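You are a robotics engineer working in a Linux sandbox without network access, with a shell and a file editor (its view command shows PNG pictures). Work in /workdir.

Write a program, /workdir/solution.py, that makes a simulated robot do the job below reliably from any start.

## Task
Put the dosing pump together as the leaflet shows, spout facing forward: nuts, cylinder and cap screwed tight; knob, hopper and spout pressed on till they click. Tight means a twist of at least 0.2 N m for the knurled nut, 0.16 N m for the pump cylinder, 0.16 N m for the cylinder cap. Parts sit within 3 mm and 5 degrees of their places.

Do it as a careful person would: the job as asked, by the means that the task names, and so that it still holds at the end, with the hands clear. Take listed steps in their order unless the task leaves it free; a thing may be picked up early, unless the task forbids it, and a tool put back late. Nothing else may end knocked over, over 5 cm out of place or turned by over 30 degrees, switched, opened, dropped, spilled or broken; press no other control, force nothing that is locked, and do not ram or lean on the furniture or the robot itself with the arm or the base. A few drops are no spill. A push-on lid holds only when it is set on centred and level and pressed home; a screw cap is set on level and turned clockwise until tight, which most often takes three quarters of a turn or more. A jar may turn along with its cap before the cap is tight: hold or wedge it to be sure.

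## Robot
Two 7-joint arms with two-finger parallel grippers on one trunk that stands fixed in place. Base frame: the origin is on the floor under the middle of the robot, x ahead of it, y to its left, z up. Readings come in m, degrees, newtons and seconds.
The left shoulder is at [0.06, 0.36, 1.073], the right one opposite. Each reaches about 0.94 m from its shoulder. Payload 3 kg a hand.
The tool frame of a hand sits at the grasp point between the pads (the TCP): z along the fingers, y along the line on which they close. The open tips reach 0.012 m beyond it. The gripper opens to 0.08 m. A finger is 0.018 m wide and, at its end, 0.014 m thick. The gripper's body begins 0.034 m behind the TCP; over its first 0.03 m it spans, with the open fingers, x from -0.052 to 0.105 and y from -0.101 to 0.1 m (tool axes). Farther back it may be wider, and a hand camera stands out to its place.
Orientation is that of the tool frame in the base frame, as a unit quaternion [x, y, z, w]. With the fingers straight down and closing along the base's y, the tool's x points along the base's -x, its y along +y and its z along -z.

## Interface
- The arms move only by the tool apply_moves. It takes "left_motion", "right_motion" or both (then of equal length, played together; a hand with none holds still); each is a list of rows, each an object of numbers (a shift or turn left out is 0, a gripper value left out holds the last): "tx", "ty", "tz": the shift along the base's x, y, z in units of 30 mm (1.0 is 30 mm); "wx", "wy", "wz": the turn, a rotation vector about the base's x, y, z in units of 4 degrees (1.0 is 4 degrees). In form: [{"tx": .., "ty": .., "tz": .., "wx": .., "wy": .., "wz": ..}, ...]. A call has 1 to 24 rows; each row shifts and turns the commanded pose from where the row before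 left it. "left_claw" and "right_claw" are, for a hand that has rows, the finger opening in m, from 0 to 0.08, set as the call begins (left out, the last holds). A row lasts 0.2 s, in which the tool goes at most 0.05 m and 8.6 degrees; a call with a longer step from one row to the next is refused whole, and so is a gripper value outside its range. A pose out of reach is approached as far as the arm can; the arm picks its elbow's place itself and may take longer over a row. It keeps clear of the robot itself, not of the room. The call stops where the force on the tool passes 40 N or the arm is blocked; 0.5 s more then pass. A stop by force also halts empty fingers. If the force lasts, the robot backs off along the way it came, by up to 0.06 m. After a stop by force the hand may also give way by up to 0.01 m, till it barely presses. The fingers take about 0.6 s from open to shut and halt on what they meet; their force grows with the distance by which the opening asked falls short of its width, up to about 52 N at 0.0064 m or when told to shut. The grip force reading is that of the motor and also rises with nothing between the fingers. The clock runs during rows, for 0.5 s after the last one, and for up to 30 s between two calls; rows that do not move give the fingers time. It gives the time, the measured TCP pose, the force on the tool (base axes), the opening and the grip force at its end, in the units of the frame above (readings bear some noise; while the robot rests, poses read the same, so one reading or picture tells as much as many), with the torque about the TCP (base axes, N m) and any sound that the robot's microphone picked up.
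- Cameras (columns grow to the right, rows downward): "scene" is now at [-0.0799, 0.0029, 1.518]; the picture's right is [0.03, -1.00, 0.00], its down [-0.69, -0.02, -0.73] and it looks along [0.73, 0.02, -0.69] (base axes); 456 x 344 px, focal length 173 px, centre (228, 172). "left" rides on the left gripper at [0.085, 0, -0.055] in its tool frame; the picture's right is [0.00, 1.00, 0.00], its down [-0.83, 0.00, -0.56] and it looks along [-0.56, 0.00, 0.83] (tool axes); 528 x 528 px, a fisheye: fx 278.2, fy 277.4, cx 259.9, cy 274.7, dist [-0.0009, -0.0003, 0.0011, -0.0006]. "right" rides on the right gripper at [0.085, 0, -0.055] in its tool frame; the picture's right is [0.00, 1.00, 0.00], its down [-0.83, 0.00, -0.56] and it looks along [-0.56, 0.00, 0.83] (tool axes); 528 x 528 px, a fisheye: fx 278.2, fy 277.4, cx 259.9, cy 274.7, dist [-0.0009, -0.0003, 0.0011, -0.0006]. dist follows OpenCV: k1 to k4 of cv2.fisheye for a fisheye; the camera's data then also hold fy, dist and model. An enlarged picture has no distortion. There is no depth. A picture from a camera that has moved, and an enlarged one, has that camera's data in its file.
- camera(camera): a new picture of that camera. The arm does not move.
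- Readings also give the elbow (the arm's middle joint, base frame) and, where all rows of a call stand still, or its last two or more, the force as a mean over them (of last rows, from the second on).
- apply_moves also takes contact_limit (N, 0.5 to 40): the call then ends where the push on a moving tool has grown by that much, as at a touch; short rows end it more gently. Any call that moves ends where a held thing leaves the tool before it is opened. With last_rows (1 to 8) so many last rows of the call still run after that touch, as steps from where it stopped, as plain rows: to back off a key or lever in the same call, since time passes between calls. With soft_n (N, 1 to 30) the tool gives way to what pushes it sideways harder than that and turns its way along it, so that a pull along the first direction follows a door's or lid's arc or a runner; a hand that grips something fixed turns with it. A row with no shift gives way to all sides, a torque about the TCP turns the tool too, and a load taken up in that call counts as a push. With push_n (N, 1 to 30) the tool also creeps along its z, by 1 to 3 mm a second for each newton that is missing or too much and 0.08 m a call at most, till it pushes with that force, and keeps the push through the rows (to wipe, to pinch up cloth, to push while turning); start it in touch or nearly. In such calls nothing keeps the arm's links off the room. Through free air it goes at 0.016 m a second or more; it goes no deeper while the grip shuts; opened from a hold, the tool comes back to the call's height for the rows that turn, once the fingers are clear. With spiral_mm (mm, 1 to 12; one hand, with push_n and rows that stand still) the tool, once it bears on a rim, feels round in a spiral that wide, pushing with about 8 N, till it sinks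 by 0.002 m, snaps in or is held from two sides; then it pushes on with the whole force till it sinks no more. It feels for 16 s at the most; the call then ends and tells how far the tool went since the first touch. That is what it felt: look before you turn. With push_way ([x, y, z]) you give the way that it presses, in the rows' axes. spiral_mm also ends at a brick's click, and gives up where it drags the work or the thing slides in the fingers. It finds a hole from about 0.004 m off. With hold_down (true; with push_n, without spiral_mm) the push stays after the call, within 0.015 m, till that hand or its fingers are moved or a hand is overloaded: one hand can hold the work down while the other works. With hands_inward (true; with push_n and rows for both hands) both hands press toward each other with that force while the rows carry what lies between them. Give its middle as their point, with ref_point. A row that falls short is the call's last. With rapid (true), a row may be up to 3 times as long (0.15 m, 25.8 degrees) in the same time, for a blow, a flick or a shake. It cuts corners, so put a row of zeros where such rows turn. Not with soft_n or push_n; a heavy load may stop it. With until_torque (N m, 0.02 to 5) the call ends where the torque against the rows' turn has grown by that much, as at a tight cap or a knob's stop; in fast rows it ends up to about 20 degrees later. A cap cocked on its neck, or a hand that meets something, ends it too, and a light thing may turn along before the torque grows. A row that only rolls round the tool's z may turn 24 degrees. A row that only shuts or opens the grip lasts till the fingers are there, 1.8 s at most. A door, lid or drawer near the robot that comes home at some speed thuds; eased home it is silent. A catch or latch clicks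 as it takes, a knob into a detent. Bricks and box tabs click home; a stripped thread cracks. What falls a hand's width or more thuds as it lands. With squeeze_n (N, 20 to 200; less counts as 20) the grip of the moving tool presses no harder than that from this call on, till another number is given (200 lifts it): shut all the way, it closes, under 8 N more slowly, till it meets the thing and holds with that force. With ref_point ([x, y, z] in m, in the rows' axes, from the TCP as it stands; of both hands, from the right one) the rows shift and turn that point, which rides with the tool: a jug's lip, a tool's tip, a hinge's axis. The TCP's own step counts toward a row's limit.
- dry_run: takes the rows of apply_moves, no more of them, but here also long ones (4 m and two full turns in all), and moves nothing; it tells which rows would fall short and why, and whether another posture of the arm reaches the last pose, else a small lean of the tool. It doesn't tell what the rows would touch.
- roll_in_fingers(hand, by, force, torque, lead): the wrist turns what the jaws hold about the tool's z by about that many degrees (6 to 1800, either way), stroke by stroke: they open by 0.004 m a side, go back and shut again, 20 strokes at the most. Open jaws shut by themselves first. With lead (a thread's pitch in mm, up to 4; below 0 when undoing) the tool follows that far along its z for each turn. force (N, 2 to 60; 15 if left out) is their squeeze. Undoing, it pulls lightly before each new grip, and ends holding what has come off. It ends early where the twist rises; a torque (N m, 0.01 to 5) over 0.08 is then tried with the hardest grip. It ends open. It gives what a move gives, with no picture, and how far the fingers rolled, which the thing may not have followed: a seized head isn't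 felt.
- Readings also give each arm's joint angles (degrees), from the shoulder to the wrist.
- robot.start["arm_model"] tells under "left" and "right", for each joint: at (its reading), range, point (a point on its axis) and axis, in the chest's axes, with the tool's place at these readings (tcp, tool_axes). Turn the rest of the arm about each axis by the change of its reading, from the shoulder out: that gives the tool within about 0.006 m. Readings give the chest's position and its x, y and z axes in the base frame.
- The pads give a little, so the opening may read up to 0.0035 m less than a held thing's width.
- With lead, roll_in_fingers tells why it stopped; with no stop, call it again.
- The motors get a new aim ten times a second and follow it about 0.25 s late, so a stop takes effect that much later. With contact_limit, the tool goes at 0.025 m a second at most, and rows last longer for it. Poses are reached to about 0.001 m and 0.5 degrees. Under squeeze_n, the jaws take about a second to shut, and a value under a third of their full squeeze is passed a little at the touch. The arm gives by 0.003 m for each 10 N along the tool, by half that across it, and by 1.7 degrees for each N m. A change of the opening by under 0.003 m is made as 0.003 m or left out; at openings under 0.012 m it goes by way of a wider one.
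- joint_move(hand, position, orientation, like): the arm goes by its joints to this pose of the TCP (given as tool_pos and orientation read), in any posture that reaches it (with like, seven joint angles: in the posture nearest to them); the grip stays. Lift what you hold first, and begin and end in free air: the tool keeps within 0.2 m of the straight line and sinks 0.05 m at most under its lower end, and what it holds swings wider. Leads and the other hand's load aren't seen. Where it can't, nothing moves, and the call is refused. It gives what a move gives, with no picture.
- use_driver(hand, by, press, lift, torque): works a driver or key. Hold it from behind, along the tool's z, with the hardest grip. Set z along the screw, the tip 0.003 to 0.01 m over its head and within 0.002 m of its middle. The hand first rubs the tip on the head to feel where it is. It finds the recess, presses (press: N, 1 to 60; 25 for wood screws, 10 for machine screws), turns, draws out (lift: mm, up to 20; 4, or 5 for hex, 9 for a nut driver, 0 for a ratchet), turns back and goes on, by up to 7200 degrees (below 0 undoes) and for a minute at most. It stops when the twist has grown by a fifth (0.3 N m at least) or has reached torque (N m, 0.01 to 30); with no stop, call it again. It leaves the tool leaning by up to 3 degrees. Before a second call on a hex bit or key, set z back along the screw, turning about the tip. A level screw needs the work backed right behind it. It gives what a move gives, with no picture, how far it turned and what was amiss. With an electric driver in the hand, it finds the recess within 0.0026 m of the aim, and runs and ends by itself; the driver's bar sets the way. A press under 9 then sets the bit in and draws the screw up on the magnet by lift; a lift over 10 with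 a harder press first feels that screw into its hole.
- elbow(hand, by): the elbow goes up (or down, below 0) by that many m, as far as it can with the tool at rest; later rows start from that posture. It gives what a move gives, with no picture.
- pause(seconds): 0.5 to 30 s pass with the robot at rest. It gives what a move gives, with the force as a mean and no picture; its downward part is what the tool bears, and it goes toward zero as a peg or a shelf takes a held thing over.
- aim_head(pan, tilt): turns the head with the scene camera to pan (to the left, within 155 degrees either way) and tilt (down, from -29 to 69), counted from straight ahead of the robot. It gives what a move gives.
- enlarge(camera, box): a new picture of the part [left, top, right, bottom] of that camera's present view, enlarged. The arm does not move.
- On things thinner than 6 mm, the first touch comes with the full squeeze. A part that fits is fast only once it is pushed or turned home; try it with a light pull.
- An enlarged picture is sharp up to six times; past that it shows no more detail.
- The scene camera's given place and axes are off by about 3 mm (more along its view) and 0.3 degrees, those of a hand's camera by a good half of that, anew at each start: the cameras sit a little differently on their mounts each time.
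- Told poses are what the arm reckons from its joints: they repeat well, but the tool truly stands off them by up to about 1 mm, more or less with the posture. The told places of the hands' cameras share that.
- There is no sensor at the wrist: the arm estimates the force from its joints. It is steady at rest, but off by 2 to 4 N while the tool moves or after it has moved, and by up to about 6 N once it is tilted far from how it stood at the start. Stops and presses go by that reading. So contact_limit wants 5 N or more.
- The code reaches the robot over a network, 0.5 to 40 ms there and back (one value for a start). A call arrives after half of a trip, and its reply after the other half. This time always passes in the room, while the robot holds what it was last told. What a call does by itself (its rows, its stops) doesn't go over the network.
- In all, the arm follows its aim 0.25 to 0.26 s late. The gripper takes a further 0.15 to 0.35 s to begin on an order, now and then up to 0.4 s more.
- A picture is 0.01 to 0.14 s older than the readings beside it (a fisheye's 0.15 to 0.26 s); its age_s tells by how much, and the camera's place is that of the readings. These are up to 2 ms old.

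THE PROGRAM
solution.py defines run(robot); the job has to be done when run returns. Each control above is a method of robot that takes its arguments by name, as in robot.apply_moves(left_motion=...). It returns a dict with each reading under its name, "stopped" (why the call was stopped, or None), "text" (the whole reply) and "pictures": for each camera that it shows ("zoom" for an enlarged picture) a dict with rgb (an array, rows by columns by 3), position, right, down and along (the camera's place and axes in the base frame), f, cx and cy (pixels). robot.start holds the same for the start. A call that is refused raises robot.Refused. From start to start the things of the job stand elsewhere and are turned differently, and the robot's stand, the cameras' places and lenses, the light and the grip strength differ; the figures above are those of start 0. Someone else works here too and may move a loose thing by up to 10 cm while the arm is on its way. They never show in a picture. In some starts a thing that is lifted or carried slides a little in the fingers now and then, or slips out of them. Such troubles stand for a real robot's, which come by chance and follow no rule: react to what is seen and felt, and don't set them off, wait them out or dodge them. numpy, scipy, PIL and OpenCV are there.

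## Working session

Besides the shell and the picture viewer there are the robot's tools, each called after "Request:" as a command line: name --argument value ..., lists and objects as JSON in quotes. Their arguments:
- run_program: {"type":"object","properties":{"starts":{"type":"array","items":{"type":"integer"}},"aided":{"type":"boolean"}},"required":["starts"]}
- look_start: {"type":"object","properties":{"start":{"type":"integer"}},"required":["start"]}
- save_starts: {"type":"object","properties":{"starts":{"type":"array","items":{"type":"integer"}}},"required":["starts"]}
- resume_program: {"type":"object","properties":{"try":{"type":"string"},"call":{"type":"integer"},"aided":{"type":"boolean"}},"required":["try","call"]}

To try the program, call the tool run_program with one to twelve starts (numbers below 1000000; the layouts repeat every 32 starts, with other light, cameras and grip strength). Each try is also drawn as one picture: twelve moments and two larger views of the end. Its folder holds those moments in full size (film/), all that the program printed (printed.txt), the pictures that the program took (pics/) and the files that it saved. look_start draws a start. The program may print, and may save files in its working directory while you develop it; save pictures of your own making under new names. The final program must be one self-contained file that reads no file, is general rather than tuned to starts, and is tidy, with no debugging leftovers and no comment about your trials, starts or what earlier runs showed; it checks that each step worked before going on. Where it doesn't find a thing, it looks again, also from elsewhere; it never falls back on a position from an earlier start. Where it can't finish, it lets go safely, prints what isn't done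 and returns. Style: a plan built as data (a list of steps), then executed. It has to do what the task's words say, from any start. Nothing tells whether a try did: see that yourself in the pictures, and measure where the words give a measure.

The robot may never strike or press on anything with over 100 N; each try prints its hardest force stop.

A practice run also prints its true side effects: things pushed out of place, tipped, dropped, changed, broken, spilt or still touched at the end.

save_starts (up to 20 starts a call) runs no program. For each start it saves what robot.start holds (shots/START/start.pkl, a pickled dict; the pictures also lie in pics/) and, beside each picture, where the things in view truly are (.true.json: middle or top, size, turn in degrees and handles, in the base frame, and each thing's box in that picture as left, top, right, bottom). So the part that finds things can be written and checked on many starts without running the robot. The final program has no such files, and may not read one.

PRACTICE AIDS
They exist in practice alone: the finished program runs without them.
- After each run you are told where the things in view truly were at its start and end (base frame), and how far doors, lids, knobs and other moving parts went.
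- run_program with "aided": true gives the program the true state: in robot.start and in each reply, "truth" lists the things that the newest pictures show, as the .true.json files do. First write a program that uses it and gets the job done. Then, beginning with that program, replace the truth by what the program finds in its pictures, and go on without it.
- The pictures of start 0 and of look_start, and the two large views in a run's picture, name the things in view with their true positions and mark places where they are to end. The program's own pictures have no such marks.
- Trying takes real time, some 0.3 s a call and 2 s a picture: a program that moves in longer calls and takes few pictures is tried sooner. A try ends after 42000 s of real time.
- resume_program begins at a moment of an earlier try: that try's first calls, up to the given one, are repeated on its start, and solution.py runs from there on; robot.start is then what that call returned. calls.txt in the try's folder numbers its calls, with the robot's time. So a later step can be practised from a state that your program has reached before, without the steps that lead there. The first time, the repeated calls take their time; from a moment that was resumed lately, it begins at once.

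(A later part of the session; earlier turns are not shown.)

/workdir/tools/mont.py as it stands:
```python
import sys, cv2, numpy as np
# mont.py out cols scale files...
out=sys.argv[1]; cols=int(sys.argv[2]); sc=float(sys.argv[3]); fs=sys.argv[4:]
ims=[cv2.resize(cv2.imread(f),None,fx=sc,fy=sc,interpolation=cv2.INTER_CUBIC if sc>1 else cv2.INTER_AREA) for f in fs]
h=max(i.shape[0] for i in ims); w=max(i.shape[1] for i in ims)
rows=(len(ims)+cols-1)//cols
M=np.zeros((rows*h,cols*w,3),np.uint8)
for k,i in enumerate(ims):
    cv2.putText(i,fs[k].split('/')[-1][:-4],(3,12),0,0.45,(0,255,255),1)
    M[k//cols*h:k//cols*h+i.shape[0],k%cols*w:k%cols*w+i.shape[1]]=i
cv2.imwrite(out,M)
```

```bash
cd /workdir && ls runs/040_start41 | head; ls runs/040_start41/pics | wc -l; head -c 1500 runs/040_start41/calls.txt; echo; grep -n "" runs/040_start41/calls.txt | sed -n 400,470p | cut -c1-200
```

```text
calls.txt
film
film.png
pics
printed.txt
solution.py
366
1 2.8 s apply_moves
2 2.8 s camera
3 2.8 s enlarge
4 3.1 s camera
5 5.5 s enlarge
6 5.5 s enlarge
7 5.6 s enlarge
8 5.6 s enlarge
9 12.8 s apply_moves
10 16.1 s apply_moves
11 16.1 s camera
12 16.2 s enlarge
13 16.4 s camera
14 18.8 s camera
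15 25.5 s apply_moves
16 25.5 s camera
17 31.2 s apply_moves
18 31.2 s enlarge
19 34.4 s apply_moves
20 35.9 s apply_moves
21 42.3 s apply_moves
22 43.2 s apply_moves
23 45.2 s apply_moves
24 46.1 s apply_moves
25 48.2 s apply_moves
26 48.2 s camera
27 56.1 s apply_moves
28 56.1 s enlarge
29 57.4 s apply_moves
30 59.1 s apply_moves
31 60.9 s apply_moves
32 62.0 s apply_moves
33 65.6 s apply_moves
34 65.6 s enlarge
35 65.8 s enlarge
36 67.0 s apply_moves
37 67.9 s apply_moves
38 69.0 s apply_moves
39 69.0 s enlarge
40 70.5 s apply_moves
41 70.5 s enlarge
42 71.3 s apply_moves
43 76.1 s apply_moves
44 77.0 s apply_moves
45 77.0 s enlarge
46 79.9 s apply_moves
47 79.9 s enlarge
48 81.0 s apply_moves
49 82.7 s apply_moves
50 82.7 s enlarge
51 82.9 s enlarge
52 87.3 s apply_moves
53 90.1 s apply_moves
54 90.1 s enlarge
55 90.9 s apply_moves
56 92.6 s apply_moves
57 94.5 s apply_moves
58 95.7 s apply_moves
59 98.6 s apply_moves
60 98.6 s enlarge
61 99.0 s enlarge
62 100.3 s apply_moves
63 101.4 s apply_moves
64 102.7 s apply_moves
65 104.1 s apply_moves
66 104.1 s enlarge
67 104.2 s enlarge
68 107.0 s apply_moves
69 107.0 s enlarge
70 107.8 s apply_moves
71 109.5 s apply_moves
72 111.3 s apply_moves
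73 112.4 s apply_moves
74 114.7 s apply_moves
400:400 712.4 s apply_moves
401:401 713.3 s apply_moves
402:402 714.1 s apply_moves
403:403 719.1 s apply_moves
404:404 720.0 s apply_moves
405:405 720.8 s apply_moves
406:406 725.7 s apply_moves
407:407 726.6 s apply_moves
408:408 727.4 s apply_moves
409:409 732.3 s apply_moves
410:410 733.2 s apply_moves
411:411 734.3 s apply_moves
412:412 736.5 s apply_moves
413:413 739.7 s apply_moves
414:414 741.4 s apply_moves
415:415 743.6 s apply_moves
416:416 744.7 s apply_moves
417:417 746.6 s apply_moves
418:418 748.1 s apply_moves
419:419 749.7 s apply_moves
420:420 749.7 s enlarge
421:421 754.9 s apply_moves
422:422 754.9 s enlarge
423:423 774.5 s apply_moves
424:424 774.5 s enlarge
425:425 775.3 s apply_moves
426:426 777.6 s apply_moves
427:427 778.9 s apply_moves
428:428 780.0 s apply_moves
429:429 785.8 s apply_moves
430:430 789.5 s apply_moves
431:431 793.1 s apply_moves
432:432 795.2 s apply_moves
433:433 796.4 s apply_moves
434:434 797.6 s apply_moves
435:435 801.0 s apply_moves
436:436 802.5 s apply_moves
437:437 802.5 s enlarge
438:438 807.7 s apply_moves
439:439 807.7 s enlarge
440:440 831.0 s apply_moves
441:441 831.0 s enlarge
442:442 831.8 s apply_moves
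443:443 834.1 s apply_moves
444:444 835.4 s apply_moves
445:445 836.5 s apply_moves
446:446 842.4 s apply_moves
447:447 843.7 s apply_moves
448:448 847.2 s apply_moves
449:449 849.4 s apply_moves
450:450 850.5 s apply_moves
451:451 851.8 s apply_moves
452:452 855.1 s apply_moves
453:453 856.7 s apply_moves
454:454 856.7 s enlarge
455:455 861.9 s apply_moves
456:456 861.9 s enlarge
457:457 881.8 s apply_moves
458:458 881.8 s enlarge
459:459 882.6 s apply_moves
460:460 884.9 s apply_moves
461:461 886.2 s apply_moves
462:462 887.4 s apply_moves
463:463 891.0 s apply_moves
464:464 893.9 s apply_moves
465:465 896.7 s apply_moves
466:466 898.9 s apply_moves
467:467 902.2 s apply_moves
468:468 905.2 s apply_moves
469:469 907.3 s apply_moves
470:470 908.3 s apply_moves
```

```bash
cd /workdir && ls runs/040_start41/pics | grep png | sed -n 95,150p | tr '\n' ' '; echo; grep -v apply runs/040_start41/calls.txt | awk '$1>470 && $1<620' | tr '\n' ';'
```

```text
366_zoom.png 372_zoom.png 373_zoom.png 379_zoom.png 388_zoom.png 389_zoom.png 391_zoom.png 397_zoom.png 398_zoom.png 404_zoom.png 412_zoom.png 413_zoom.png 416_zoom.png 422_zoom.png 423_zoom.png 443_zoom.png 444_zoom.png 469_zoom.png 471_zoom.png 474_zoom.png 487_zoom.png 489_zoom.png 492_zoom.png 505_zoom.png 507_zoom.png 510_zoom.png 526_zoom.png 528_zoom.png 531_zoom.png 546_zoom.png 548_zoom.png 551_zoom.png 564_zoom.png 566_zoom.png 568_zoom.png 582_zoom.png 584_zoom.png 586_zoom.png 600_zoom.png 602_zoom.png 604_zoom.png 619_zoom.png 621_zoom.png 623_zoom.png 635_zoom.png 638_zoom.png 640_zoom.png 652_zoom.png 654_zoom.png 657_zoom.png 670_zoom.png 672_zoom.png 674_zoom.png 690_zoom.png 692_zoom.png 694_zoom.png 
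474 913.7 s enlarge;476 918.9 s enlarge;478 937.9 s enlarge;493 969.4 s enlarge;495 974.6 s enlarge;497 1004.5 s enlarge;510 1030.6 s enlarge;512 1035.8 s enlarge;514 1056.3 s enlarge;527 1081.4 s enlarge;529 1086.6 s enlarge;531 1110.9 s enlarge;544 1137.3 s enlarge;546 1142.5 s enlarge;548 1160.8 s enlarge;562 1187.2 s enlarge;564 1192.3 s enlarge;566 1213.9 s enlarge;578 1233.3 s enlarge;580 1238.5 s enlarge;582 1258.6 s enlarge;594 1282.4 s enlarge;596 1287.6 s enlarge;598 1305.6 s enlarge;611 1330.3 s enlarge;613 1335.5 s enlarge;615 1364.1 s enlarge;
```

View /workdir/runs/040_start41/film.png

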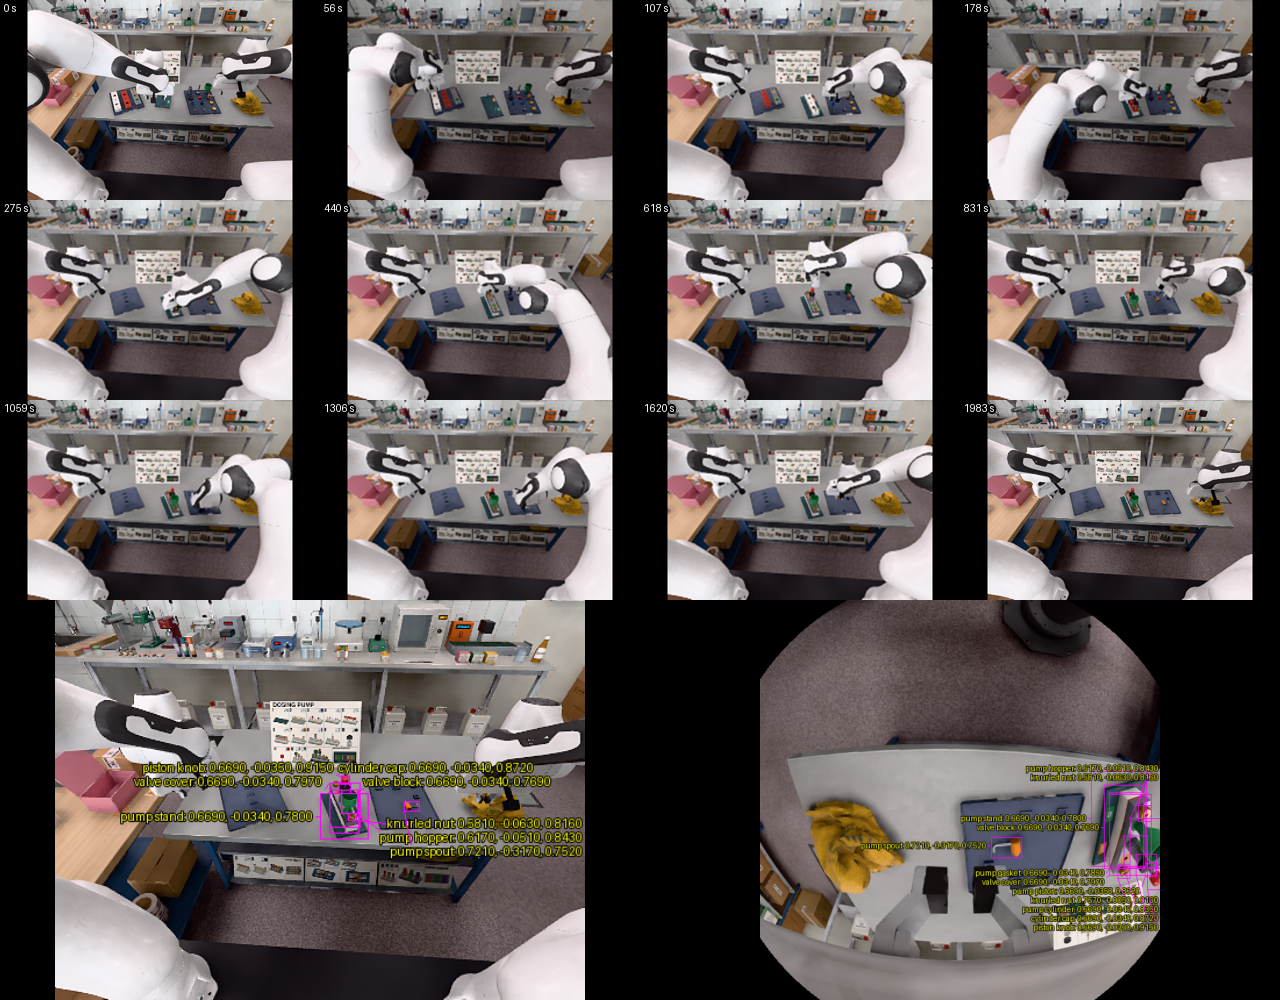

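```bash
cd /workdir/runs/040_start41/pics && python3 /workdir/tools/mont.py /tmp/m.png 4 0.6 391_zoom.png 397_zoom.png 398_zoom.png 404_zoom.png 412_zoom.png 413_zoom.png 416_zoom.png 422_zoom.png 423_zoom.png 443_zoom.png 444_zoom.png 469_zoom.png; cd /workdir; grep -v apply runs/040_start41/calls.txt | awk '$1>350 && $1<470' | tr '\n' ';'
```

```text
351 633.0 s enlarge;352 633.4 s enlarge;358 641.2 s enlarge;366 649.8 s enlarge;367 651.7 s enlarge;369 656.5 s enlarge;375 667.0 s enlarge;376 667.5 s enlarge;395 703.2 s enlarge;396 703.7 s enlarge;420 749.7 s enlarge;422 754.9 s enlarge;424 774.5 s enlarge;437 802.5 s enlarge;439 807.7 s enlarge;441 831.0 s enlarge;454 856.7 s enlarge;456 861.9 s enlarge;458 881.8 s enlarge;
```

View /tmp/m.png

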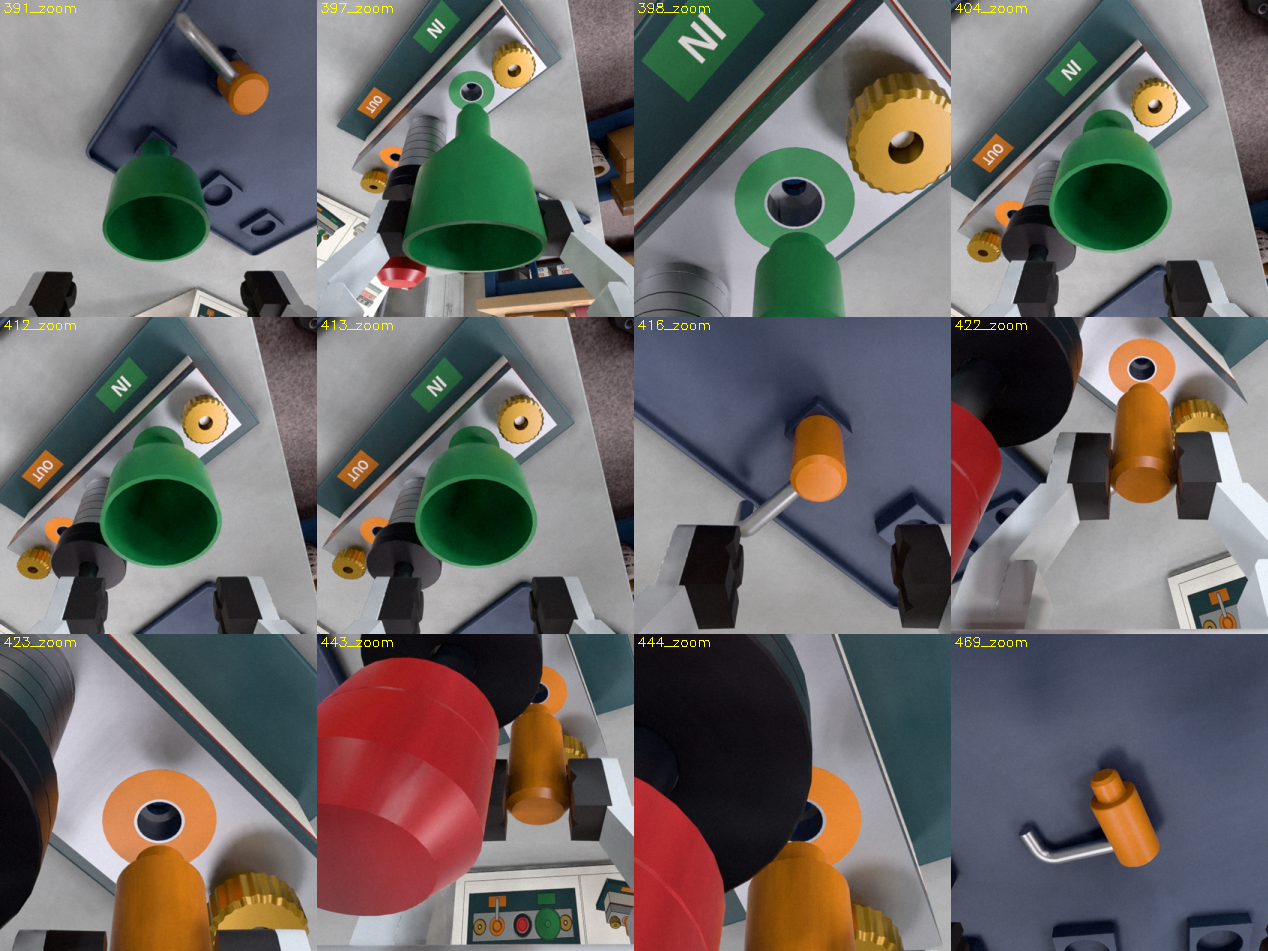

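```bash
cd /workdir && sed -n 1,420p dev/p1_vision.py
```

```text
"""Assembles the dosing pump: the plan is the list PLAN at the end, run() works through it."""
from copy import copy
from dataclasses import dataclass, replace
from functools import cache, partial
from operator import attrgetter

import cv2
import numpy as np
from scipy.spatial.transform import Rotation

MM = 1e-3
TABLE = 0.740
TRAY = TABLE + 5 * MM
UP = np.array([0.0, 0.0, 1.0])


# ---------------------------------------------------------------- frames

def frame(position=(0, 0, 0), rotation=None):
    pose = np.eye(4)
    pose[:3, 3] = position
    if rotation is not None:
        pose[:3, :3] = rotation
    return pose


def turn(axis, degrees):
    return Rotation.from_euler(axis, degrees, degrees=True).as_matrix()


def upright(position, yaw=0.0):
    return frame(position, turn("z", yaw))


def twist(step):
    """The pose made by a shift (m) and a rotation vector (degrees)."""
    return frame(step[:3], cv2.Rodrigues(np.radians(np.asarray(step[3:], float)))[0])


def moved(pose, points):
    return np.asarray(points, float) @ pose[:3, :3].T + pose[:3, 3]


def inverse(pose):
    return frame(-pose[:3, :3].T @ pose[:3, 3], pose[:3, :3].T)


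def place_of(pose):
    return pose[:3, 3].copy()


def yaw_of(pose):
    return float(np.degrees(np.arctan2(pose[1, 0], pose[0, 0])))


def levelled(pose):
    return upright(pose[:3, 3], yaw_of(pose))


def tilt_of(pose):
    return float(np.degrees(np.arccos(np.clip(pose[2, 2], -1, 1))))


def wrapped(degrees, period=360.0):
    return (degrees + period / 2) % period - period / 2


def apart(a, b):
    """The level distance of two points."""
    return float(np.hypot(a[0] - b[0], a[1] - b[1]))


def alike(pose, other, distance, degrees):
    """Whether two poses have about the same place and axis."""
    return apart(place_of(pose), place_of(other)) < distance and tilt_of(inverse(pose) @ other) < degrees


def circle(count):
    angles = (np.arange(count) + 0.5) * 2 * np.pi / count
    return np.stack([np.cos(angles), np.sin(angles), 0 * angles], 1)


# ---------------------------------------------------------------- pictures

class Picture:
    """A camera picture, scaled so that the table top is white, and where it was taken from."""

    def __init__(self, data, pose=None, white=(185.0, 175.0, 165.0)):
        u, _, vt = np.linalg.svd(np.array([data["right"], data["down"], data["along"]]).T)
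        self.pose = frame(data["position"], u @ vt) if pose is None else pose
        self.focal = np.array([data["f"], data.get("fy", data["f"])])
        self.centre = np.array([data["cx"], data["cy"]]) - 0.5
        self.dist = data.get("dist") if data.get("model") == "fisheye" else None
        rgb = np.asarray(data["rgb"], np.float32) / np.float32(white)
        self.rgb = cv2.GaussianBlur(rgb, (0, 0), 0.7)
        self.screens = []

    def behind(self, screens):
        """The same picture, with these further shapes known to stand in the view."""
        picture = copy(self)
        picture.screens = self.screens + screens
        return picture

    @property
    def eye(self):
        return self.pose[:3, 3]

    def project(self, points, pose=None):
        pose = self.pose if pose is None else pose
        local = (points - pose[:3, 3]) @ pose[:3, :3]
        if self.dist is None:
            scale = 1 / np.maximum(local[..., 2], 1e-4)
        else:
            radius = np.hypot(local[..., 0], local[..., 1]) + 1e-12
            angle = np.arctan2(radius, local[..., 2])
            scale = angle * np.polyval([*self.dist[::-1], 1], angle ** 2) / radius
        return self.centre + self.focal * local[..., :2] * scale[..., None]

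    def shows(self, pixels, border=3):
        size = np.array(self.rgb.shape[1::-1])
        inside = ((pixels > border) & (pixels < size - 1 - border)).all(-1)
        if self.dist is not None:
            inside &= np.linalg.norm((pixels - self.centre) / self.focal, axis=-1) < 1.0
        return inside

    def sample(self, pixels):
        pixels = np.clip(pixels, -10, 2000).astype(np.float32)
        return cv2.remap(self.rgb, pixels[..., 0], pixels[..., 1], cv2.INTER_LINEAR,
                         borderMode=cv2.BORDER_REPLICATE)

    def plan(self, xs, ys, height):
        """The level plane at this height seen from above (rows along x), and where it shows."""
        grid = np.stack(np.broadcast_arrays(xs[:, None], ys[None, :], height), -1)
        pixels = self.project(grid)
        return self.sample(pixels), self.shows(pixels)


# Hue and its tolerance (degrees), then the ranges of saturation and of value.
COLOURS = {
    "teal": (192, 16, (0.09, 0.7), (0.25, 0.95)),
    "navy": (229, 18, (0.14, 0.4), (0.2, 0.85)),
    "white": (0, 999, (0.0, 0.1), (0.95, 2.0)),
    "grey": (0, 999, (0.0, 0.12), (0.6, 2.0)),
    "table": (0, 999, (0.0, 0.07), (0.75, 1.3)),
    "slate": (0, 999, (0.0, 0.1), (0.0, 0.85)),
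    "black": (0, 999, (0.0, 1.0), (0.0, 0.36)),
    "red": (-3, 11, (0.28, 1.0), (0.3, 2.0)),
    "scarlet": (8, 9, (0.45, 1.0), (0.5, 2.0)),
    "orange": (24, 9, (0.22, 1.0), (0.4, 2.0)),
    "brass": (40, 9, (0.15, 1.0), (0.5, 2.0)),
    "green": (137, 18, (0.25, 1.0), (0.08, 1.3)),
    "blue": (218, 12, (0.42, 1.0), (0.3, 2.0)),
}


def likeness(rgb, colours):
    """How well pixels agree with a named colour, or with one of several ("brass or white"), from 0 to 1."""
    hsv = cv2.cvtColor(np.ascontiguousarray(rgb, np.float32), cv2.COLOR_RGB2HSV)
    misfits = []
    for colour in colours.split(" or "):
        hue, tolerance, saturations, values = COLOURS[colour]
        misfits.append((wrapped(hsv[..., 0] - hue) / tolerance) ** 4
                       + ((hsv[..., 1] - np.clip(hsv[..., 1], *saturations)) / 0.04) ** 2
                       + ((hsv[..., 2] - np.clip(hsv[..., 2], *values)) / 0.1) ** 2)
    return np.exp(-0.5 * np.min(misfits, 0)).astype(np.float32)


# ---------------------------------------------------------------- shapes (sizes in mm)
# edges(eye) gives points on the edges that face the eye and the way each edge runs there;
# contains(points) tells which points lie inside, so that one shape can hide another.

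class Lathe:
    """A turned solid; its profile of (radius, height) runs from below round the outside."""

    def __init__(self, profile, at=(0, 0, 0), rotation=None):
        self.profile = np.array(profile, float) * MM
        self.pose = frame(np.array(at) * MM, rotation)
        self.back = inverse(self.pose)
        run = np.diff(self.profile, axis=0)
        self.lengths = np.linalg.norm(run, axis=1)
        self.normals = run[:, ::-1] * [1, -1] / self.lengths[:, None]
        self.cell = 0.2 * MM
        corners = np.round(self.profile / self.cell).astype(np.int32)
        mask = np.zeros(corners.max(0)[::-1] + 4, np.uint8)
        cv2.fillPoly(mask, [corners], 1)
        self.mask = cv2.erode(mask, np.ones((3, 3), np.uint8)) > 0

    def contains(self, points):
        local = moved(self.back, points)
        row = np.round(local[..., 2] / self.cell).astype(int)
        column = np.round(np.hypot(local[..., 0], local[..., 1]) / self.cell).astype(int)
        rows, columns = self.mask.shape
        return (row > 0) & self.mask[np.clip(row, 0, rows - 1), np.minimum(column, columns - 1)]

    def radius_near(self, height, reach):
        """Its greatest radius within reach of a height."""
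        rows = self.mask[max(0, int((height - reach) / self.cell)):int((height + reach) / self.cell)]
        return (np.flatnonzero(rows.any(0)).max(initial=0) + 1) * self.cell

    def skin(self):
        """Points just under its outer side and its ends; at a grazing angle they are hidden."""
        rings = [circle(16) * r + UP * z for n, start, end, length
                 in zip(self.normals, self.profile, self.profile[1:], self.lengths) if n[0] > -0.3
                 for r, z in np.linspace(start, end, 2 + int(length / (7 * MM) + 0.7))[1:-1] - 0.6 * MM * n]
        return moved(self.pose, np.vstack(rings))

    def edges(self, eye):
        eye = moved(self.back, eye)
        ring = circle(48)
        points, ways = [np.zeros((0, 3))], [np.zeros((0, 3))]
        facing = [n[0] * (ring @ eye - r) + n[1] * (eye[2] - z) > 0
                  for n, (r, z) in zip(self.normals, self.profile)]
        for i in range(1, len(self.profile) - 1):
            before, after = self.normals[i - 1], self.normals[i]
            if before[0] * after[1] - before[1] * after[0] < 0:
                continue
            seen = facing[i - 1] | facing[i]
            points.append(ring[seen] * self.profile[i, 0] + UP * self.profile[i, 1])
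            ways.append(np.cross(UP, ring[seen]))
        for n, start, end, length in zip(self.normals, self.profile, self.profile[1:], self.lengths):
            if n[0] < 0.05:
                continue
            cosine = (start[0] - n[1] * (eye[2] - start[1]) / n[0]) / (np.hypot(*eye[:2]) + 1e-9)
            if abs(cosine) >= 1:
                continue
            count = int(np.ceil(length / (2.5 * MM)))
            along = start + (end - start) * ((np.arange(count) + 0.5) / count)[:, None]
            for side in (-1, 1):
                angle = np.arctan2(eye[1], eye[0]) + side * np.arccos(cosine)
                axes = np.array([[np.cos(angle), np.sin(angle), 0], UP])
                points.append(along @ axes)
                ways.append(np.tile((end - start) @ axes / length, (count, 1)))
        return moved(self.pose, np.vstack(points)), np.vstack(ways) @ self.pose[:3, :3].T


class Ball:
    """A polished ball: its edges are its outline and the line along which it mirrors the horizon."""

    def __init__(self, radius):
        self.radius = radius * MM

    def contains(self, points):
        return np.linalg.norm(points - UP * self.radius, axis=-1) < 0.95 * self.radius

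    def edges(self, eye):
        sight = eye - UP * self.radius
        share, sight = self.radius / np.linalg.norm(sight), sight / np.linalg.norm(sight)
        rim = share * sight + circle(32)[:, :2] @ np.linalg.svd(sight[None])[2][1:] * np.sqrt(1 - share ** 2)
        horizon = sight + circle(32) - 0.1 * UP
        loops = [rim, horizon / np.linalg.norm(horizon, axis=1, keepdims=True)]
        ways = np.vstack([np.roll(loop, 1, 0) - np.roll(loop, -1, 0) for loop in loops])
        return (UP + np.vstack(loops)) * self.radius, ways / np.linalg.norm(ways, axis=1, keepdims=True)


class Slab:
    """A box, or with no height a painted patch; of a box only the outline counts as edges."""

    def __init__(self, size, at=(0, 0, 0)):
        self.size, self.at = np.array(size) * MM, np.array(at) * MM

    def contains(self, points):
        return (np.abs(points - self.at - UP * self.size[2] / 2) < self.size / 2 - 0.3 * MM).all(-1)

    def edges(self, eye):
        points, ways = [], []
        for out, way in ((0, 1), (1, 0)):
            count = int(self.size[way] / (4 * MM))
            for side in (-1, 1):
                line = np.zeros((count, 3))
                line[:, way] = ((np.arange(count) + 0.5) / count - 0.5) * (self.size[way] - 2 * MM)
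                line[:, out] = side * self.size[out] / 2
                if side * (eye - self.at)[out] < self.size[out] / 2 + 2 * MM:
                    line[:, 2] = self.size[2]
                points.append(line + self.at)
                ways.append(np.tile(np.eye(3)[way], (count, 1)))
        return np.vstack(points), np.vstack(ways)


class Rim:
    """The mouth of a hole, or a painted circle, in a level face."""

    def __init__(self, diameter, at):
        self.radius, self.at = diameter * MM / 2, np.array(at) * MM

    def contains(self, points):
        return np.zeros(points.shape[:-1], bool)

    def edges(self, eye):
        ring = circle(int(np.clip(self.radius * 2 * np.pi / (2 * MM), 20, 40)))
        return self.at + ring * self.radius, np.cross(UP, ring)


class Lines:
    """Straight marks, each given by its two ends."""

    def __init__(self, ends):
        self.ends = np.array(ends, float) * MM

    def contains(self, points):
        return np.zeros(points.shape[:-1], bool)

    def edges(self, eye):
        start, run = self.ends[:, None, 0], self.ends[:, None, 1] - self.ends[:, None, 0]
        points = start + run * np.linspace(0.1, 0.9, 8)[None, :, None]
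        ways = np.broadcast_to(run / np.linalg.norm(run, axis=-1, keepdims=True), points.shape)
        return points.reshape(-1, 3), ways.reshape(-1, 3)


class Placed:
    """A shape, or a whole model, at a pose."""

    def __init__(self, shape, pose):
        self.shape, self.pose, self.back = shape, pose, inverse(pose)

    def contains(self, points):
        return self.shape.contains(moved(self.back, points))

    def edges(self, eye):
        points, ways = self.shape.edges(moved(self.back, eye))
        return moved(self.pose, points), ways @ self.pose[:3, :3].T


def dots(colour, radius, at):
    return colour, (circle(12) * radius + at) * MM


def stripes(colour, length, offsets, height):
    xs = np.linspace(-length / 2, length / 2, 15)
    return colour, np.array([(x, y, height) for x in xs for y in offsets]) * MM


def border(colour, x, y, height):
    shares = np.linspace(-1, 1, 12)
    return colour, np.array([point for a in shares for b in (-1, 1)
                             for point in ((a * x, b * y, height), (b * x, a * y, height))]) * MM


@dataclass(eq=False)
class Model:
    """How a kind of part looks. Its origin is the middle of its foot; sizes are in m."""
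    shapes: list
    paint: list          # colours and points that bear them
    face: float          # height of the level face by which it is first found
    height: float
    breadth: float       # how far it reaches from its x axis
    length: float = 0.0  # of a flat part, along its x
    period: float = 0.0  # the turn after which it looks the same; 0 if it is round
    coat: str = ""       # the colour of its side, if it can fall over
    nozzle: float = 0.0  # how far that stands out along its -y

    @property
    def size(self):
        return max(self.height, self.length, 2 * self.breadth)

    @property
    def squat(self):
        return not self.length and self.height < 2.5 * self.breadth

    @cache
    def all_over(self):
        """The same with the colour that it shows in any posture."""
        return replace(self, paint=[(self.coat, self.shapes[0].skin())]) if self.coat else self

    def box(self, pose, margin):
        """The corners of a box round it."""
        x, y = max(self.length / 2, self.breadth) + margin, self.breadth + margin
        return moved(pose, [(a, b, c) for a in (-x, x) for b in (-max(y, self.nozzle + margin / 2), y) for c in (0, self.height)])

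    def edges(self, eye):
        found = [shape.edges(eye) for shape in self.shapes]
        return np.vstack([f[0] for f in found]), np.vstack([f[1] for f in found])

    def contains(self, points):
        inside = np.zeros(points.shape[:-1], bool)
        near = (points[..., 2] > 0) & (points[..., 2] < self.height) & (np.abs(points[..., 1]) < self.breadth)
        near &= np.abs(points[..., 0]) < max(self.length / 2, self.breadth)
        if near.any():
            inside[near] = np.any([shape.contains(points[near]) for shape in self.shapes], 0)
        return inside


STUD, PORT = 93, 55


def plate(height, rims, paint, period):
    holes = [Rim(diameter, (x, 0, height)) for x, diameter in rims + [(-STUD, 9.2), (STUD, 9.2)]]
    return Model([Slab((216, 48, height))] + holes, paint, height * MM, height * MM, 24 * MM, 216 * MM, period)


def turned(coat, profile, paint, face, *marks, nozzle=0):
    radius, height = np.max(profile, 0) * MM
    return Model([Lathe(profile), *marks], paint, face * MM, height, radius, 0.0, 360 if nozzle else 0, coat, nozzle * MM)


STUD_PROFILE = [(0, 0), (4, 0), (4, 66), (3, 67), (0, 67)]
POCKETS = [(-PORT, 24.6), (0, 11.6), (PORT, 24.6)]
MODELS = {
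    "tray": Model([Slab((276, 236, 11))], [border("navy", 131, 113, 11), border("table", 148, 128, 11)],
                  11 * MM, 11 * MM, 118 * MM, 276 * MM, 180),
    "stand": Model([Slab((240, 120, 12))] + [Slab((42, 22, 0), (u, -43.7, 12)) for u in (-PORT, PORT)]
                   + [Lathe(STUD_PROFILE, (u, 0, 12)) for u in (-STUD, STUD)],
                   [stripes("teal", 220, (-29, 32, 50), 12), dots("green", 9, (-PORT, -44, 12)),
                    dots("orange", 9, (PORT, -44, 12))], 12 * MM, 79 * MM, 60 * MM, 240 * MM, 360),
    "block": plate(30, POCKETS, [stripes("white", 200, (-18, 18), 30)], 180),
    "gasket": plate(3, POCKETS, [stripes("scarlet", 200, (-18, 18), 3)], 180),
    "cover": plate(20, [(-PORT, 36), (-PORT, 18.2), (-PORT, 16.4), (0, 24.4), (PORT, 32), (PORT, 14.2), (PORT, 12.4)],
                   [stripes("grey", 200, (-21, 21), 20), dots("green", 14, (-PORT, 0, 20)),
                    dots("orange", 12, (PORT, 0, 20))], 360),
    "ball": Model([Ball(8)], [dots("grey", 3, (0, 0, 16)), dots("navy or teal or table", 11.5, (0, 0, 6))],
                  11 * MM, 16 * MM, 8 * MM),
    "seat": turned("blue", [(0, 0), (10.5, 0), (11.9, 4), (11.8, 23.8), (9.7, 24), (8.5, 22.8), (8.5, 6), (0, 6)],
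                   [dots("blue", 10.5, (0, 0, 24))], 24, Rim(24, (0, 0, 6.2))),
    "nut": turned("brass", [(0, 8), (4.3, 8), (4.3, 1.2), (5.5, 0), (8.9, 0), (9, 5), (12.3, 5), (13.7, 6.5), (13.7, 16.5),
                            (12.3, 18), (4.3, 18), (4.3, 9), (0, 9)], [dots("brass or white", 9, (0, 0, 18))], 18),
    "cylinder": turned("grey or slate", [(0, 0), (11.8, 0), (11.8, 10), (17, 10), (16.8, 75.8), (14.4, 76), (12.9, 74.5),
                                         (12.9, 14), (0, 14)],
                       [dots("black", 6, (0, 0, 76)), dots("grey", 15.5, (0, 0, 76))], 76,
                       *[Rim(34.2, (0, 0, z)) for z in range(25, 60, 8)]),
    "piston": turned("grey or slate", [(0, 0), (11.5, 0), (12.5, 1), (12.5, 16), (5, 16), (4.8, 91.8), (3.5, 92), (3.5, 99),
                                       (2.5, 100), (0, 100)],
```

```bash
cd /workdir && sed -n 420,794p dev/p1_vision.py
```

```text
                                       (2.5, 100), (0, 100)],
                     [dots("white", 9, (0, 0, 16))], 16, Rim(25.2, (0, 0, 7.2)), Rim(25.2, (0, 0, 8.9))),
    "cap": turned("black or slate", [(0, 13), (5.6, 13), (5.6, 11.3), (7.5, 9), (17.3, 9), (17.3, 1.8), (19, 0), (20.8, 0),
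                                     (20.7, 15.9), (5.6, 16), (5.6, 13.5), (0, 13.5)],
                  [dots("black or slate", 13, (0, 0, 16)), dots("black", 2.5, (0, 0, 16))], 16,
                  Rim(41.8, (0, 0, 8.9)), Rim(34.4, (0, 0, 8.9))),
    "knob": turned("red", [(0, 9), (3.8, 9), (3.8, 1.1), (4.8, 0), (13, 0), (13, 18), (9, 22), (0, 22)],
                   [dots("red", 6, (0, 0, 22)), dots("red", 13.2, (0, 0, 13))], 20, Rim(26.2, (0, 0, 8.6))),
    "hopper": turned("green", [(0, 0), (8, 0), (8, 10), (11, 10), (11, 34), (28, 60), (28, 92), (26, 92), (26, 61), (0, 35)],
                     [dots("green", 18, (0, 0, 92))], 92),
    "spout": turned("orange", [(0, 0), (5, 0), (6, 1), (6, 10), (10, 10), (10, 42), (8, 44), (0, 44)],
                    [dots("orange", 5, (0, 0, 44)), dots("orange", 1, (0, 0, 44))], 43,
                    Lathe([(3.2, 10), (3.2, 39)], (0, 0, 34.4), turn("x", 90)),
                    Lathe([(0, 17), (3.2, 17), (3.2, 26)], (0, -46, 0)), nozzle=50),
}
# The ends of the pins that a nut, the cap and the knob go over; their origin is the tip.
PINS = {
    "stud": Placed(Lathe([(0, 0), (4, 0), (4, 11), (3, 12), (0, 12)]), frame(-12 * MM * UP)),
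    "rod": Placed(Lathe([(0, 0), (4.8, 0), (4.8, 19.8), (3.5, 20), (3.5, 27), (2.5, 28), (0, 28)]), frame(-28 * MM * UP)),
}


def fingertips(width):
    """The outlines of the two pads as the hand's camera sees them, in the tool's frame."""
    outline = [((8.95, -5.4), (8.95, 9.6)), ((1, 9.6), (8.95, 9.6)), ((1, -5.4), (8.95, -5.4))]
    marks = [[(9, side * (width / 2 / MM + y), z) for y, z in ends] for side in (-1, 1) for ends in outline]
    pads = [("black", np.array([(9, side * (width / 2 / MM + y), z) for y in (3, 7) for z in (-3, 2, 7)]) * MM)
            for side in (-1, 1)]
    return Model([Lines(marks)], pads, 0.0, 0.0, 0.0)


# ---------------------------------------------------------------- finding and measuring

SIGHT_STEPS = np.r_[1:12:1.0, 12:40:2.0, 40:150:4.0] * MM


@dataclass
class Sighting:
    pose: np.ndarray
    support: float = 0.0   # the share of the model's edges that the pictures bear out
    colour: float = 0.0    # how well its colours agree
    evidence: float = 0.0  # the length (mm) of clear edges that it accounts for, beyond what chance would give

    @property
    def score(self):
        return self.support * min(1.0, self.colour / 0.75)

    @property
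    def merit(self):
        return self.evidence * min(1.0, self.colour / 0.75)

    def proves(self, model, share=1.0):
        """Whether there is enough evidence, or this share of it, for a thing of the model's size."""
        return self.merit > share * 0.45 * model.size / MM


def best(sightings, by="score"):
    return max(sightings, key=attrgetter(by), default=Sighting(np.eye(4)))


def in_sight(picture, model, pose, points):
    """Which of the model's points the picture shows, with neither the model nor anything else before them."""
    shown = picture.shows(picture.project(moved(pose, points)))
    sight = moved(inverse(pose), picture.eye) - points[shown]
    sight /= np.linalg.norm(sight, axis=1, keepdims=True)
    rays = points[shown, None] + sight[:, None] * SIGHT_STEPS[None, :, None]
    blocked, rays = model.contains(rays), moved(pose, rays)
    for screen in picture.screens:
        blocked |= screen.contains(rays)
    shown[shown] = ~blocked.any(1)
    return shown


def outline(picture, model, pose):
    """The points of the model's edges that the picture shows, and the way each edge runs there."""
    points, ways = model.edges(moved(inverse(pose), picture.eye))
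    shown = in_sight(picture, model, pose, points)
    return points[shown], ways[shown]


def edges_in(picture, pose, points, ways):
    """The pixels of edge points, the edges' normals there and the pixels per m."""
    pixels = picture.project(moved(pose, points))
    runs = picture.project(moved(pose, points + 0.1 * MM * ways)) - pixels
    normals = runs[:, ::-1] * [1, -1] / (np.linalg.norm(runs, axis=1, keepdims=True) + 1e-9)
    return pixels, normals, picture.focal[0] / np.linalg.norm(moved(pose, points) - picture.eye, axis=1)


def contrast_across(picture, pixels, normals, offsets):
    """How fast the colour changes across each edge point, at each offset (pixels) from it."""
    line = pixels[:, None] + normals[:, None] * offsets[None, :, None]
    aside = (normals[:, ::-1] * [1, -1])[:, None]
    colours = sum(picture.sample(line + step * aside) for step in (-1.2, 0, 1.2)) / 3
    return np.linalg.norm(np.gradient(colours, offsets, axis=1), axis=-1)


def best_shift(picture, pixels, normals, reach):
    """The shift of the whole outline (pixels) that lays it on the most contrast."""
    step, thinning = max(1.0, reach / 14), 1 + len(pixels) // 150
    pixels, normals = pixels[::thinning], normals[::thinning]
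    steps = np.arange(-np.ceil(reach / step), np.ceil(reach / step) + 1) * step
    shifts = np.stack(np.meshgrid(steps, steps), -1).reshape(-1, 2)
    lines = pixels[None] + shifts[:, None]
    gap = normals * max(1.0, 0.7 * step)
    contrast = np.linalg.norm(picture.sample(lines + gap) - picture.sample(lines - gap), axis=-1)
    return shifts[np.argmax((contrast / (contrast + 0.15)).mean(1))]


def match_edges(picture, pose, points, ways, reach, slide):
    """For each edge point of a model, the nearest clear edge in the picture."""
    pixels, normals, scale = edges_in(picture, pose, points, ways)
    if slide:
        pixels = pixels + best_shift(picture, pixels, normals, slide * np.median(scale))
    window = max(2.0, reach * np.median(scale))
    offsets = np.arange(-np.ceil(window) - 1, np.ceil(window) + 1.1, 0.5)
    contrast = contrast_across(picture, pixels, normals, offsets)
    left, middle, right = contrast[:, :-2], contrast[:, 1:-1], contrast[:, 2:]
    peaks = np.where((middle >= left) & (middle > right), middle, 0)
    best = np.argmax(peaks * np.exp(-(offsets[1:-1] / window) ** 2), 1)
    left, middle, right, peak = (a[np.arange(len(best)), best] for a in (left, middle, right, peaks))
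    found = offsets[best + 1] + 0.25 * (right - left) / np.maximum(2 * middle - left - right, 1e-6) * (peak > 0)
    return pixels + normals * found[:, None], normals, scale, peak


def edge_evidence(picture, pixels, normals, scale, contrast):
    """The length (mm) of picture that each matched point stands for, and how clearly an edge runs its way there."""
    distances = np.linalg.norm(pixels[:, None] - pixels[None], axis=-1) / np.median(scale)
    lengths = 2.5 / np.exp(-0.5 * (distances / MM) ** 2).sum(1)
    along = normals[None, :, ::-1] * [1, -1]
    clarity = np.maximum(contrast - np.linalg.norm(picture.sample(pixels + along) - picture.sample(pixels - along), axis=-1)[0] / 2, 0)
    return lengths, clarity ** 2 / (clarity ** 2 + 0.02 ** 2)


def colour_agreement(picture, model, pose):
    marks = []
    for colour, points in model.paint:
        points = points[in_sight(picture, model, pose, points)]
        if len(points) >= 3:
            marks.append(likeness(picture.sample(picture.project(moved(pose, points))[None]), colour).mean())
    return float(np.mean(marks) + np.min(marks)) / 2 if marks else 0.0


def standing(model):
    """How far a part that stands level may be from its guess: shifts (m) and turns (degrees)."""
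    return np.array([10 * MM, 10 * MM, (0.3 if model.length else 0.03) * MM, 0.02, 0.02, 5 if model.period else 1e-3])


def fit(pictures, model, guess, spread=None, slide=3 * MM, axes=None):
    """Moves the guess till the model's edges lie on those in the pictures.

    spread tells how far it may be off, along and about its own axes or those given."""
    spread = standing(model) if spread is None else np.asarray(spread, float)
    axes = guess if axes is None else axes
    values, offset = np.zeros(4 + 2 * len(pictures)), inverse(axes) @ guess

    def posed(trial):
        return axes @ twist(trial[:6] * spread) @ offset

    def seen_in(trial):
        """The pose in each picture: the cameras' places are a little off, so these may differ."""
        drifts = np.r_[0, 0, trial[6:]].reshape(-1, 2) * 0.5 * MM
        return [frame(picture.pose[:3, :2] @ drift) @ posed(trial) for picture, drift in zip(pictures, drifts)]

    def misses(trial):
        spots = [picture.project(moved(pose, points)) for picture, pose, (points, _) in zip(pictures, seen_in(trial), outlines)]
        return ((np.vstack(spots) - pixels) * normals).sum(1) / scale

    for index, reach in enumerate(np.array([1.5, 1.5, 1.0, 0.6, 0.4]) * MM):
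        if index < 2:
            outlines = [outline(picture, model, posed(values)) for picture in pictures]
            if min(len(points) for points, _ in outlines) < 12:
                return Sighting(guess)
        matches = [match_edges(picture, pose, *edges, reach, slide if index == 0 else 0)
                   for picture, pose, edges in zip(pictures, seen_in(values), outlines)]
        pixels, normals, scale, contrast = map(np.concatenate, zip(*matches))
        grain, miss = np.maximum(0.3 * MM, 0.6 / scale), misses(values)
        trust = weight = np.clip((contrast - 0.015) / 0.05, 0, 1)
        slopes = np.stack([misses(values + step) - miss for step in 1e-3 * np.eye(len(values))], 1) / 1e-3
        for _ in range(4):
            weighted = slopes.T * trust / grain ** 2
            values = values - np.linalg.solve(weighted @ slopes + np.eye(len(values)), weighted @ miss + values)
            miss = misses(values)
            trust = weight / (1 + (miss / np.maximum(0.4 * reach, 0.6 * grain)) ** 2) ** 2
    hits = np.exp(-0.5 * (miss / grain) ** 2)
    lengths, clarity = np.hstack([edge_evidence(picture, *match) for picture, match in zip(pictures, matches)])
    colour = np.mean([colour_agreement(picture, model, pose) for picture, pose in zip(pictures, seen_in(values))])
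    return Sighting(posed(values), (weight * hits).mean(), colour, lengths @ (clarity * hits - 0.25) / len(pictures))


def face_stencil(model, pose):
    """The edges of an upright model's face (points and ways) and its painted points, as a plan view shows them."""
    points, ways = model.edges(UP * 10)
    level = (np.abs(points[:, 2] - model.face) < 3.5 * MM) & (np.abs(ways[:, 2]) < 0.1)
    return moved(pose, points[level]), ways[level] @ pose[:3, :3].T, [moved(pose, marks) for _, marks in model.paint]


def cast_stencil(picture, height, model, pose):
    """The same for a model in any pose: what the camera sees of it, cast on the plan at this height.

    A slender part shows streaks of light and shade along its axis, which count as edges too."""
    def cast(points):
        rays = moved(pose, points) - picture.eye
        return picture.eye + rays * (height - picture.eye[2]) / rays[:, 2:]

    picture = copy(picture)
    picture.screens = []
    points, ways = outline(picture, model, pose)
    coat = model.paint[0][1][in_sight(picture, model, pose, model.paint[0][1])]
    if not model.squat:
        points, ways = np.vstack([points, coat]), np.vstack([ways, 0 * coat + UP])
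    return cast(points), cast(points + 0.1 * MM * ways) - cast(points), [cast(coat)]


def guesses(picture, model, area, height, poses, stencil, count, blur=0.0):
    """The likeliest places within area (x and y ranges) for poses at its middle, by their stencils in a plan view."""
    cell = 2.5 * MM if model.length else 1.0 * MM
    middle, stencils = np.mean(area, 1), [stencil(model, pose) for pose in poses]
    half = int(max(np.abs(np.vstack([spots, *marks])[:, :2] - middle).max(initial=0) for spots, _, marks in stencils) / cell) + 4
    xs, ys = (np.arange(low - half * cell, high + (half + 1) * cell, cell) for low, high in area)
    plan, shown = picture.plan(xs, ys, height)
    plan = cv2.GaussianBlur(plan, (0, 0), 0.7)
    gx, gy = np.gradient(plan, axis=(0, 1))
    xx, yy, xy = (gx * gx).sum(-1), (gy * gy).sum(-1), (gx * gy).sum(-1)
    fields = [(xx - yy) / (xx + yy + 0.003), 2 * xy / (xx + yy + 0.003)]
    fields += [likeness(plan, colour) for colour, _ in model.paint]
    fields = [cv2.GaussianBlur(np.float32(f * shown), (0, 0), blur / cell + 0.01) for f in fields]

    def matched(values, spots, weights):
        kernel = np.zeros((2 * half + 1, 2 * half + 1), np.float32)
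        np.add.at(kernel, tuple((np.round((spots[:, :2] - middle) / cell).astype(int) + half).T), weights / max(len(spots), 1))
        return cv2.filter2D(values, -1, kernel)[half:-half, half:-half]

    scores = []
    for spots, ways, marks in stencils:
        double = 2 * np.arctan2(ways[:, 1], ways[:, 0]) + np.pi
        edges = matched(fields[0], spots, np.cos(double)) + matched(fields[1], spots, np.sin(double))
        colours = [matched(field, points, 1.0) for field, points in zip(fields[2:], marks)]
        scores.append(np.maximum(edges, 0) * (0.05 + np.mean(colours, 0) + np.min(colours, 0)) / 2)
    merit, which = np.max(scores, 0), np.argmax(scores, 0)
    found = []
    for _ in range(count):
        i, j = np.unravel_index(np.argmax(merit), merit.shape)
        if merit[i, j] < 0.03:
            break
        found.append(frame((xs[i + half] - middle[0], ys[j + half] - middle[1], 0)) @ poses[which[i, j]])
        cv2.circle(merit, (int(j), int(i)), int(min(model.breadth, 25 * MM) / cell), 0, -1)
    return found


def upright_guesses(picture, model, area, foot, yaws, count):
    poses = [upright((*np.mean(area, 1), foot), yaw) for yaw in yaws]
    return guesses(picture, model, area, foot + model.face, poses, face_stencil, count)


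def aim_nozzle(picture, model, seen, within=180):
    """The sighting, turned about its axis by so many degrees at most till its nozzle lies on the most contrast."""
    def merit(pose):
        points, ways = outline(picture, model, pose)
        nozzle = points[:, 1] < -model.breadth - 2 * MM
        if not nozzle.any():
            return 0.0
        pixels, normals, scale = edges_in(picture, pose, points[nozzle], ways[nozzle])
        contrast = contrast_across(picture, pixels, normals, np.arange(-1.0, 1.1) * max(1.5, 0.4 * MM * scale.mean())).max(1)
        return (contrast / (contrast + 0.02) - 0.4).sum()

    if not model.nozzle or seen.support < 0.15:
        return seen
    pose = max((seen.pose @ upright((0, 0, 0), yaw) for yaw in np.arange(-within, within, 1.5 + within / 120)), key=merit)
    return fit([picture], model, pose, (MM, MM, 0.03 * MM, 0.02, 0.02, 1), 0)


def detect(picture, model, area, floor, yaws=None, count=3):
    """The sightings of a model that stands upright within area, on the height floor(place)."""
    if yaws is None or not model.length:
        yaws = np.arange(0, model.period if model.length else 1, 4.0)
    found = []
    for guess in upright_guesses(picture, model, area, floor(np.mean(area, 1)), yaws, count):
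        guess[2, 3] = floor(place_of(guess))
        found.append(aim_nozzle(picture, model, fit([picture], model, guess)))
    return found


def middle_of(model, pose):
    return moved(pose, UP * model.height / 2)


def lowest(model, pose):
    """The height of the model's lowest point."""
    if model.length:
        return model.box(pose, 0)[:, 2].min()
    if not model.coat:
        return pose[2, 3]
    radii, heights = model.shapes[0].profile.T
    return pose[2, 3] + (heights * pose[2, 2] - radii * np.hypot(*pose[2, :2])).min()


def resting(model, place, rotation):
    """The pose in which the model, so turned, rests on a floor with its middle over this place."""
    pose = frame(rotation=rotation)
    return frame(place - np.r_[middle_of(model, pose)[:2], lowest(model, pose)], rotation)


def erected(model, pose):
    """The pose, set upright about the model's middle."""
    return upright(middle_of(model, pose) - UP * model.height / 2, yaw_of(pose))


def stray_guesses(picture, model, area, floor):
    """The likeliest poses within area of a model that may stand, lean, lie or be upside down."""
    place = np.r_[np.mean(area, 1), floor(np.mean(area, 1))]
    poses = [seen.pose for seen in detect(picture, model, area, floor)]
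    if model.length:
        poses += upright_guesses(picture, model, area, place[2] + 20 * MM, np.arange(0, model.period, 4), 2)
    for tilt in () if not model.coat else (45, 90, 135, 180) if model.squat else (65, 90):
        yaws = np.arange(0, 360, 360 if tilt == 180 else 20 if model.squat else 7.5)
        postures = [resting(model, place, turn("ZYZ", (yaw, tilt, roll))) for yaw in yaws for roll in ((9, 171) if model.nozzle else (0,))]
        height = middle_of(model, postures[0])[2]
        for pose in guesses(picture, model.all_over(), area, height, postures, partial(cast_stencil, picture, height), 2, model.height / 80):
            middle = middle_of(model, pose)
            poses.append(along_sight(picture, pose, middle, floor(middle) - place[2]))
    return poses


def along_sight(picture, pose, point, rise):
    """The pose, risen by so much while this point of it stays where the picture shows it."""
    sight = picture.eye - point
    return frame(rise * sight / sight[2]) @ pose


def look_alikes(pictures, model, pose):
    """Poses for which this one is easily taken: nearer or farther, shifted, tipped or end for end."""
    middle, step = frame(UP * model.height / 2), min(25, 0.9 / max(model.length, model.height))
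    changes = [(0, 0, 0, 0, 0, 0)]
    for side in (-1, 1):
        if model.length:
            changes += [(0, 0, 0, 16 * side, 0, 0), (0, 0, 0, 0, step * side, 0), (0, 0, 0, 0, 0, step * side)]
        if model.coat:
            changes += [(0, 0, 0, step * side, 0, 0), (0, 0, 0, 0, step * side, 0), (0, 0, 8 * MM * side, 0, 0, 0)]
        if model.nozzle:
            changes += [(0, 0, 0, 0, 0, 20 * side), (0, 0, 0, 0, 0, 165 * side)]
    if model.coat:
        changes.append((0, 0, 0, 0, 180, 0))
    return ([pose @ middle @ twist(change) @ inverse(middle) for change in changes]
            + [along_sight(picture, pose, middle_of(model, pose), rise * MM) for picture in pictures for rise in (-10, 10)])


def fit_freely(pictures, model, pose):
    """Fits a model in any posture."""
    tilt = 6 if model.coat or model.length else 1e-3
    return fit(pictures, model.all_over(), pose, [4 * MM] * 3 + [tilt] * 3, 4 * MM, frame(middle_of(model, pose)))


def detect_stray(pictures, model, area, floor, is_new, count):
    """The best few sightings within area of a model that may rest in any posture, if is_new(pose)."""
    def fits(poses):
        return [seen for seen in (fit_freely(pictures, model, pose) for pose in poses) if is_new(seen.pose)]

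    found, rough = [], fits(pose for picture in pictures for pose in stray_guesses(picture, model, area, floor))
    while rough and len(found) < count:
        seen = best(rough, "merit")
        rough = [other for other in rough if not alike(other.pose, seen.pose, 6 * MM, 20)]
        for _ in range(5):
            better = best(fits(look_alikes(pictures, model, seen.pose)), "merit")
            if better.merit < max(seen.merit + 1, 0):
                break
            seen = better
        found.append(seen)
    return found


def turned_like(model, pose, other):
    """Of the turns about its axis in which the model looks as in this pose, the nearest to another pose."""
    change = inverse(pose) @ other
    angle = np.degrees(np.arctan2(change[1, 0] - change[0, 1], change[0, 0] + change[1, 1]))
    return pose @ upright((0, 0, 0), model.period * round(angle / model.period) if model.period else angle)
```

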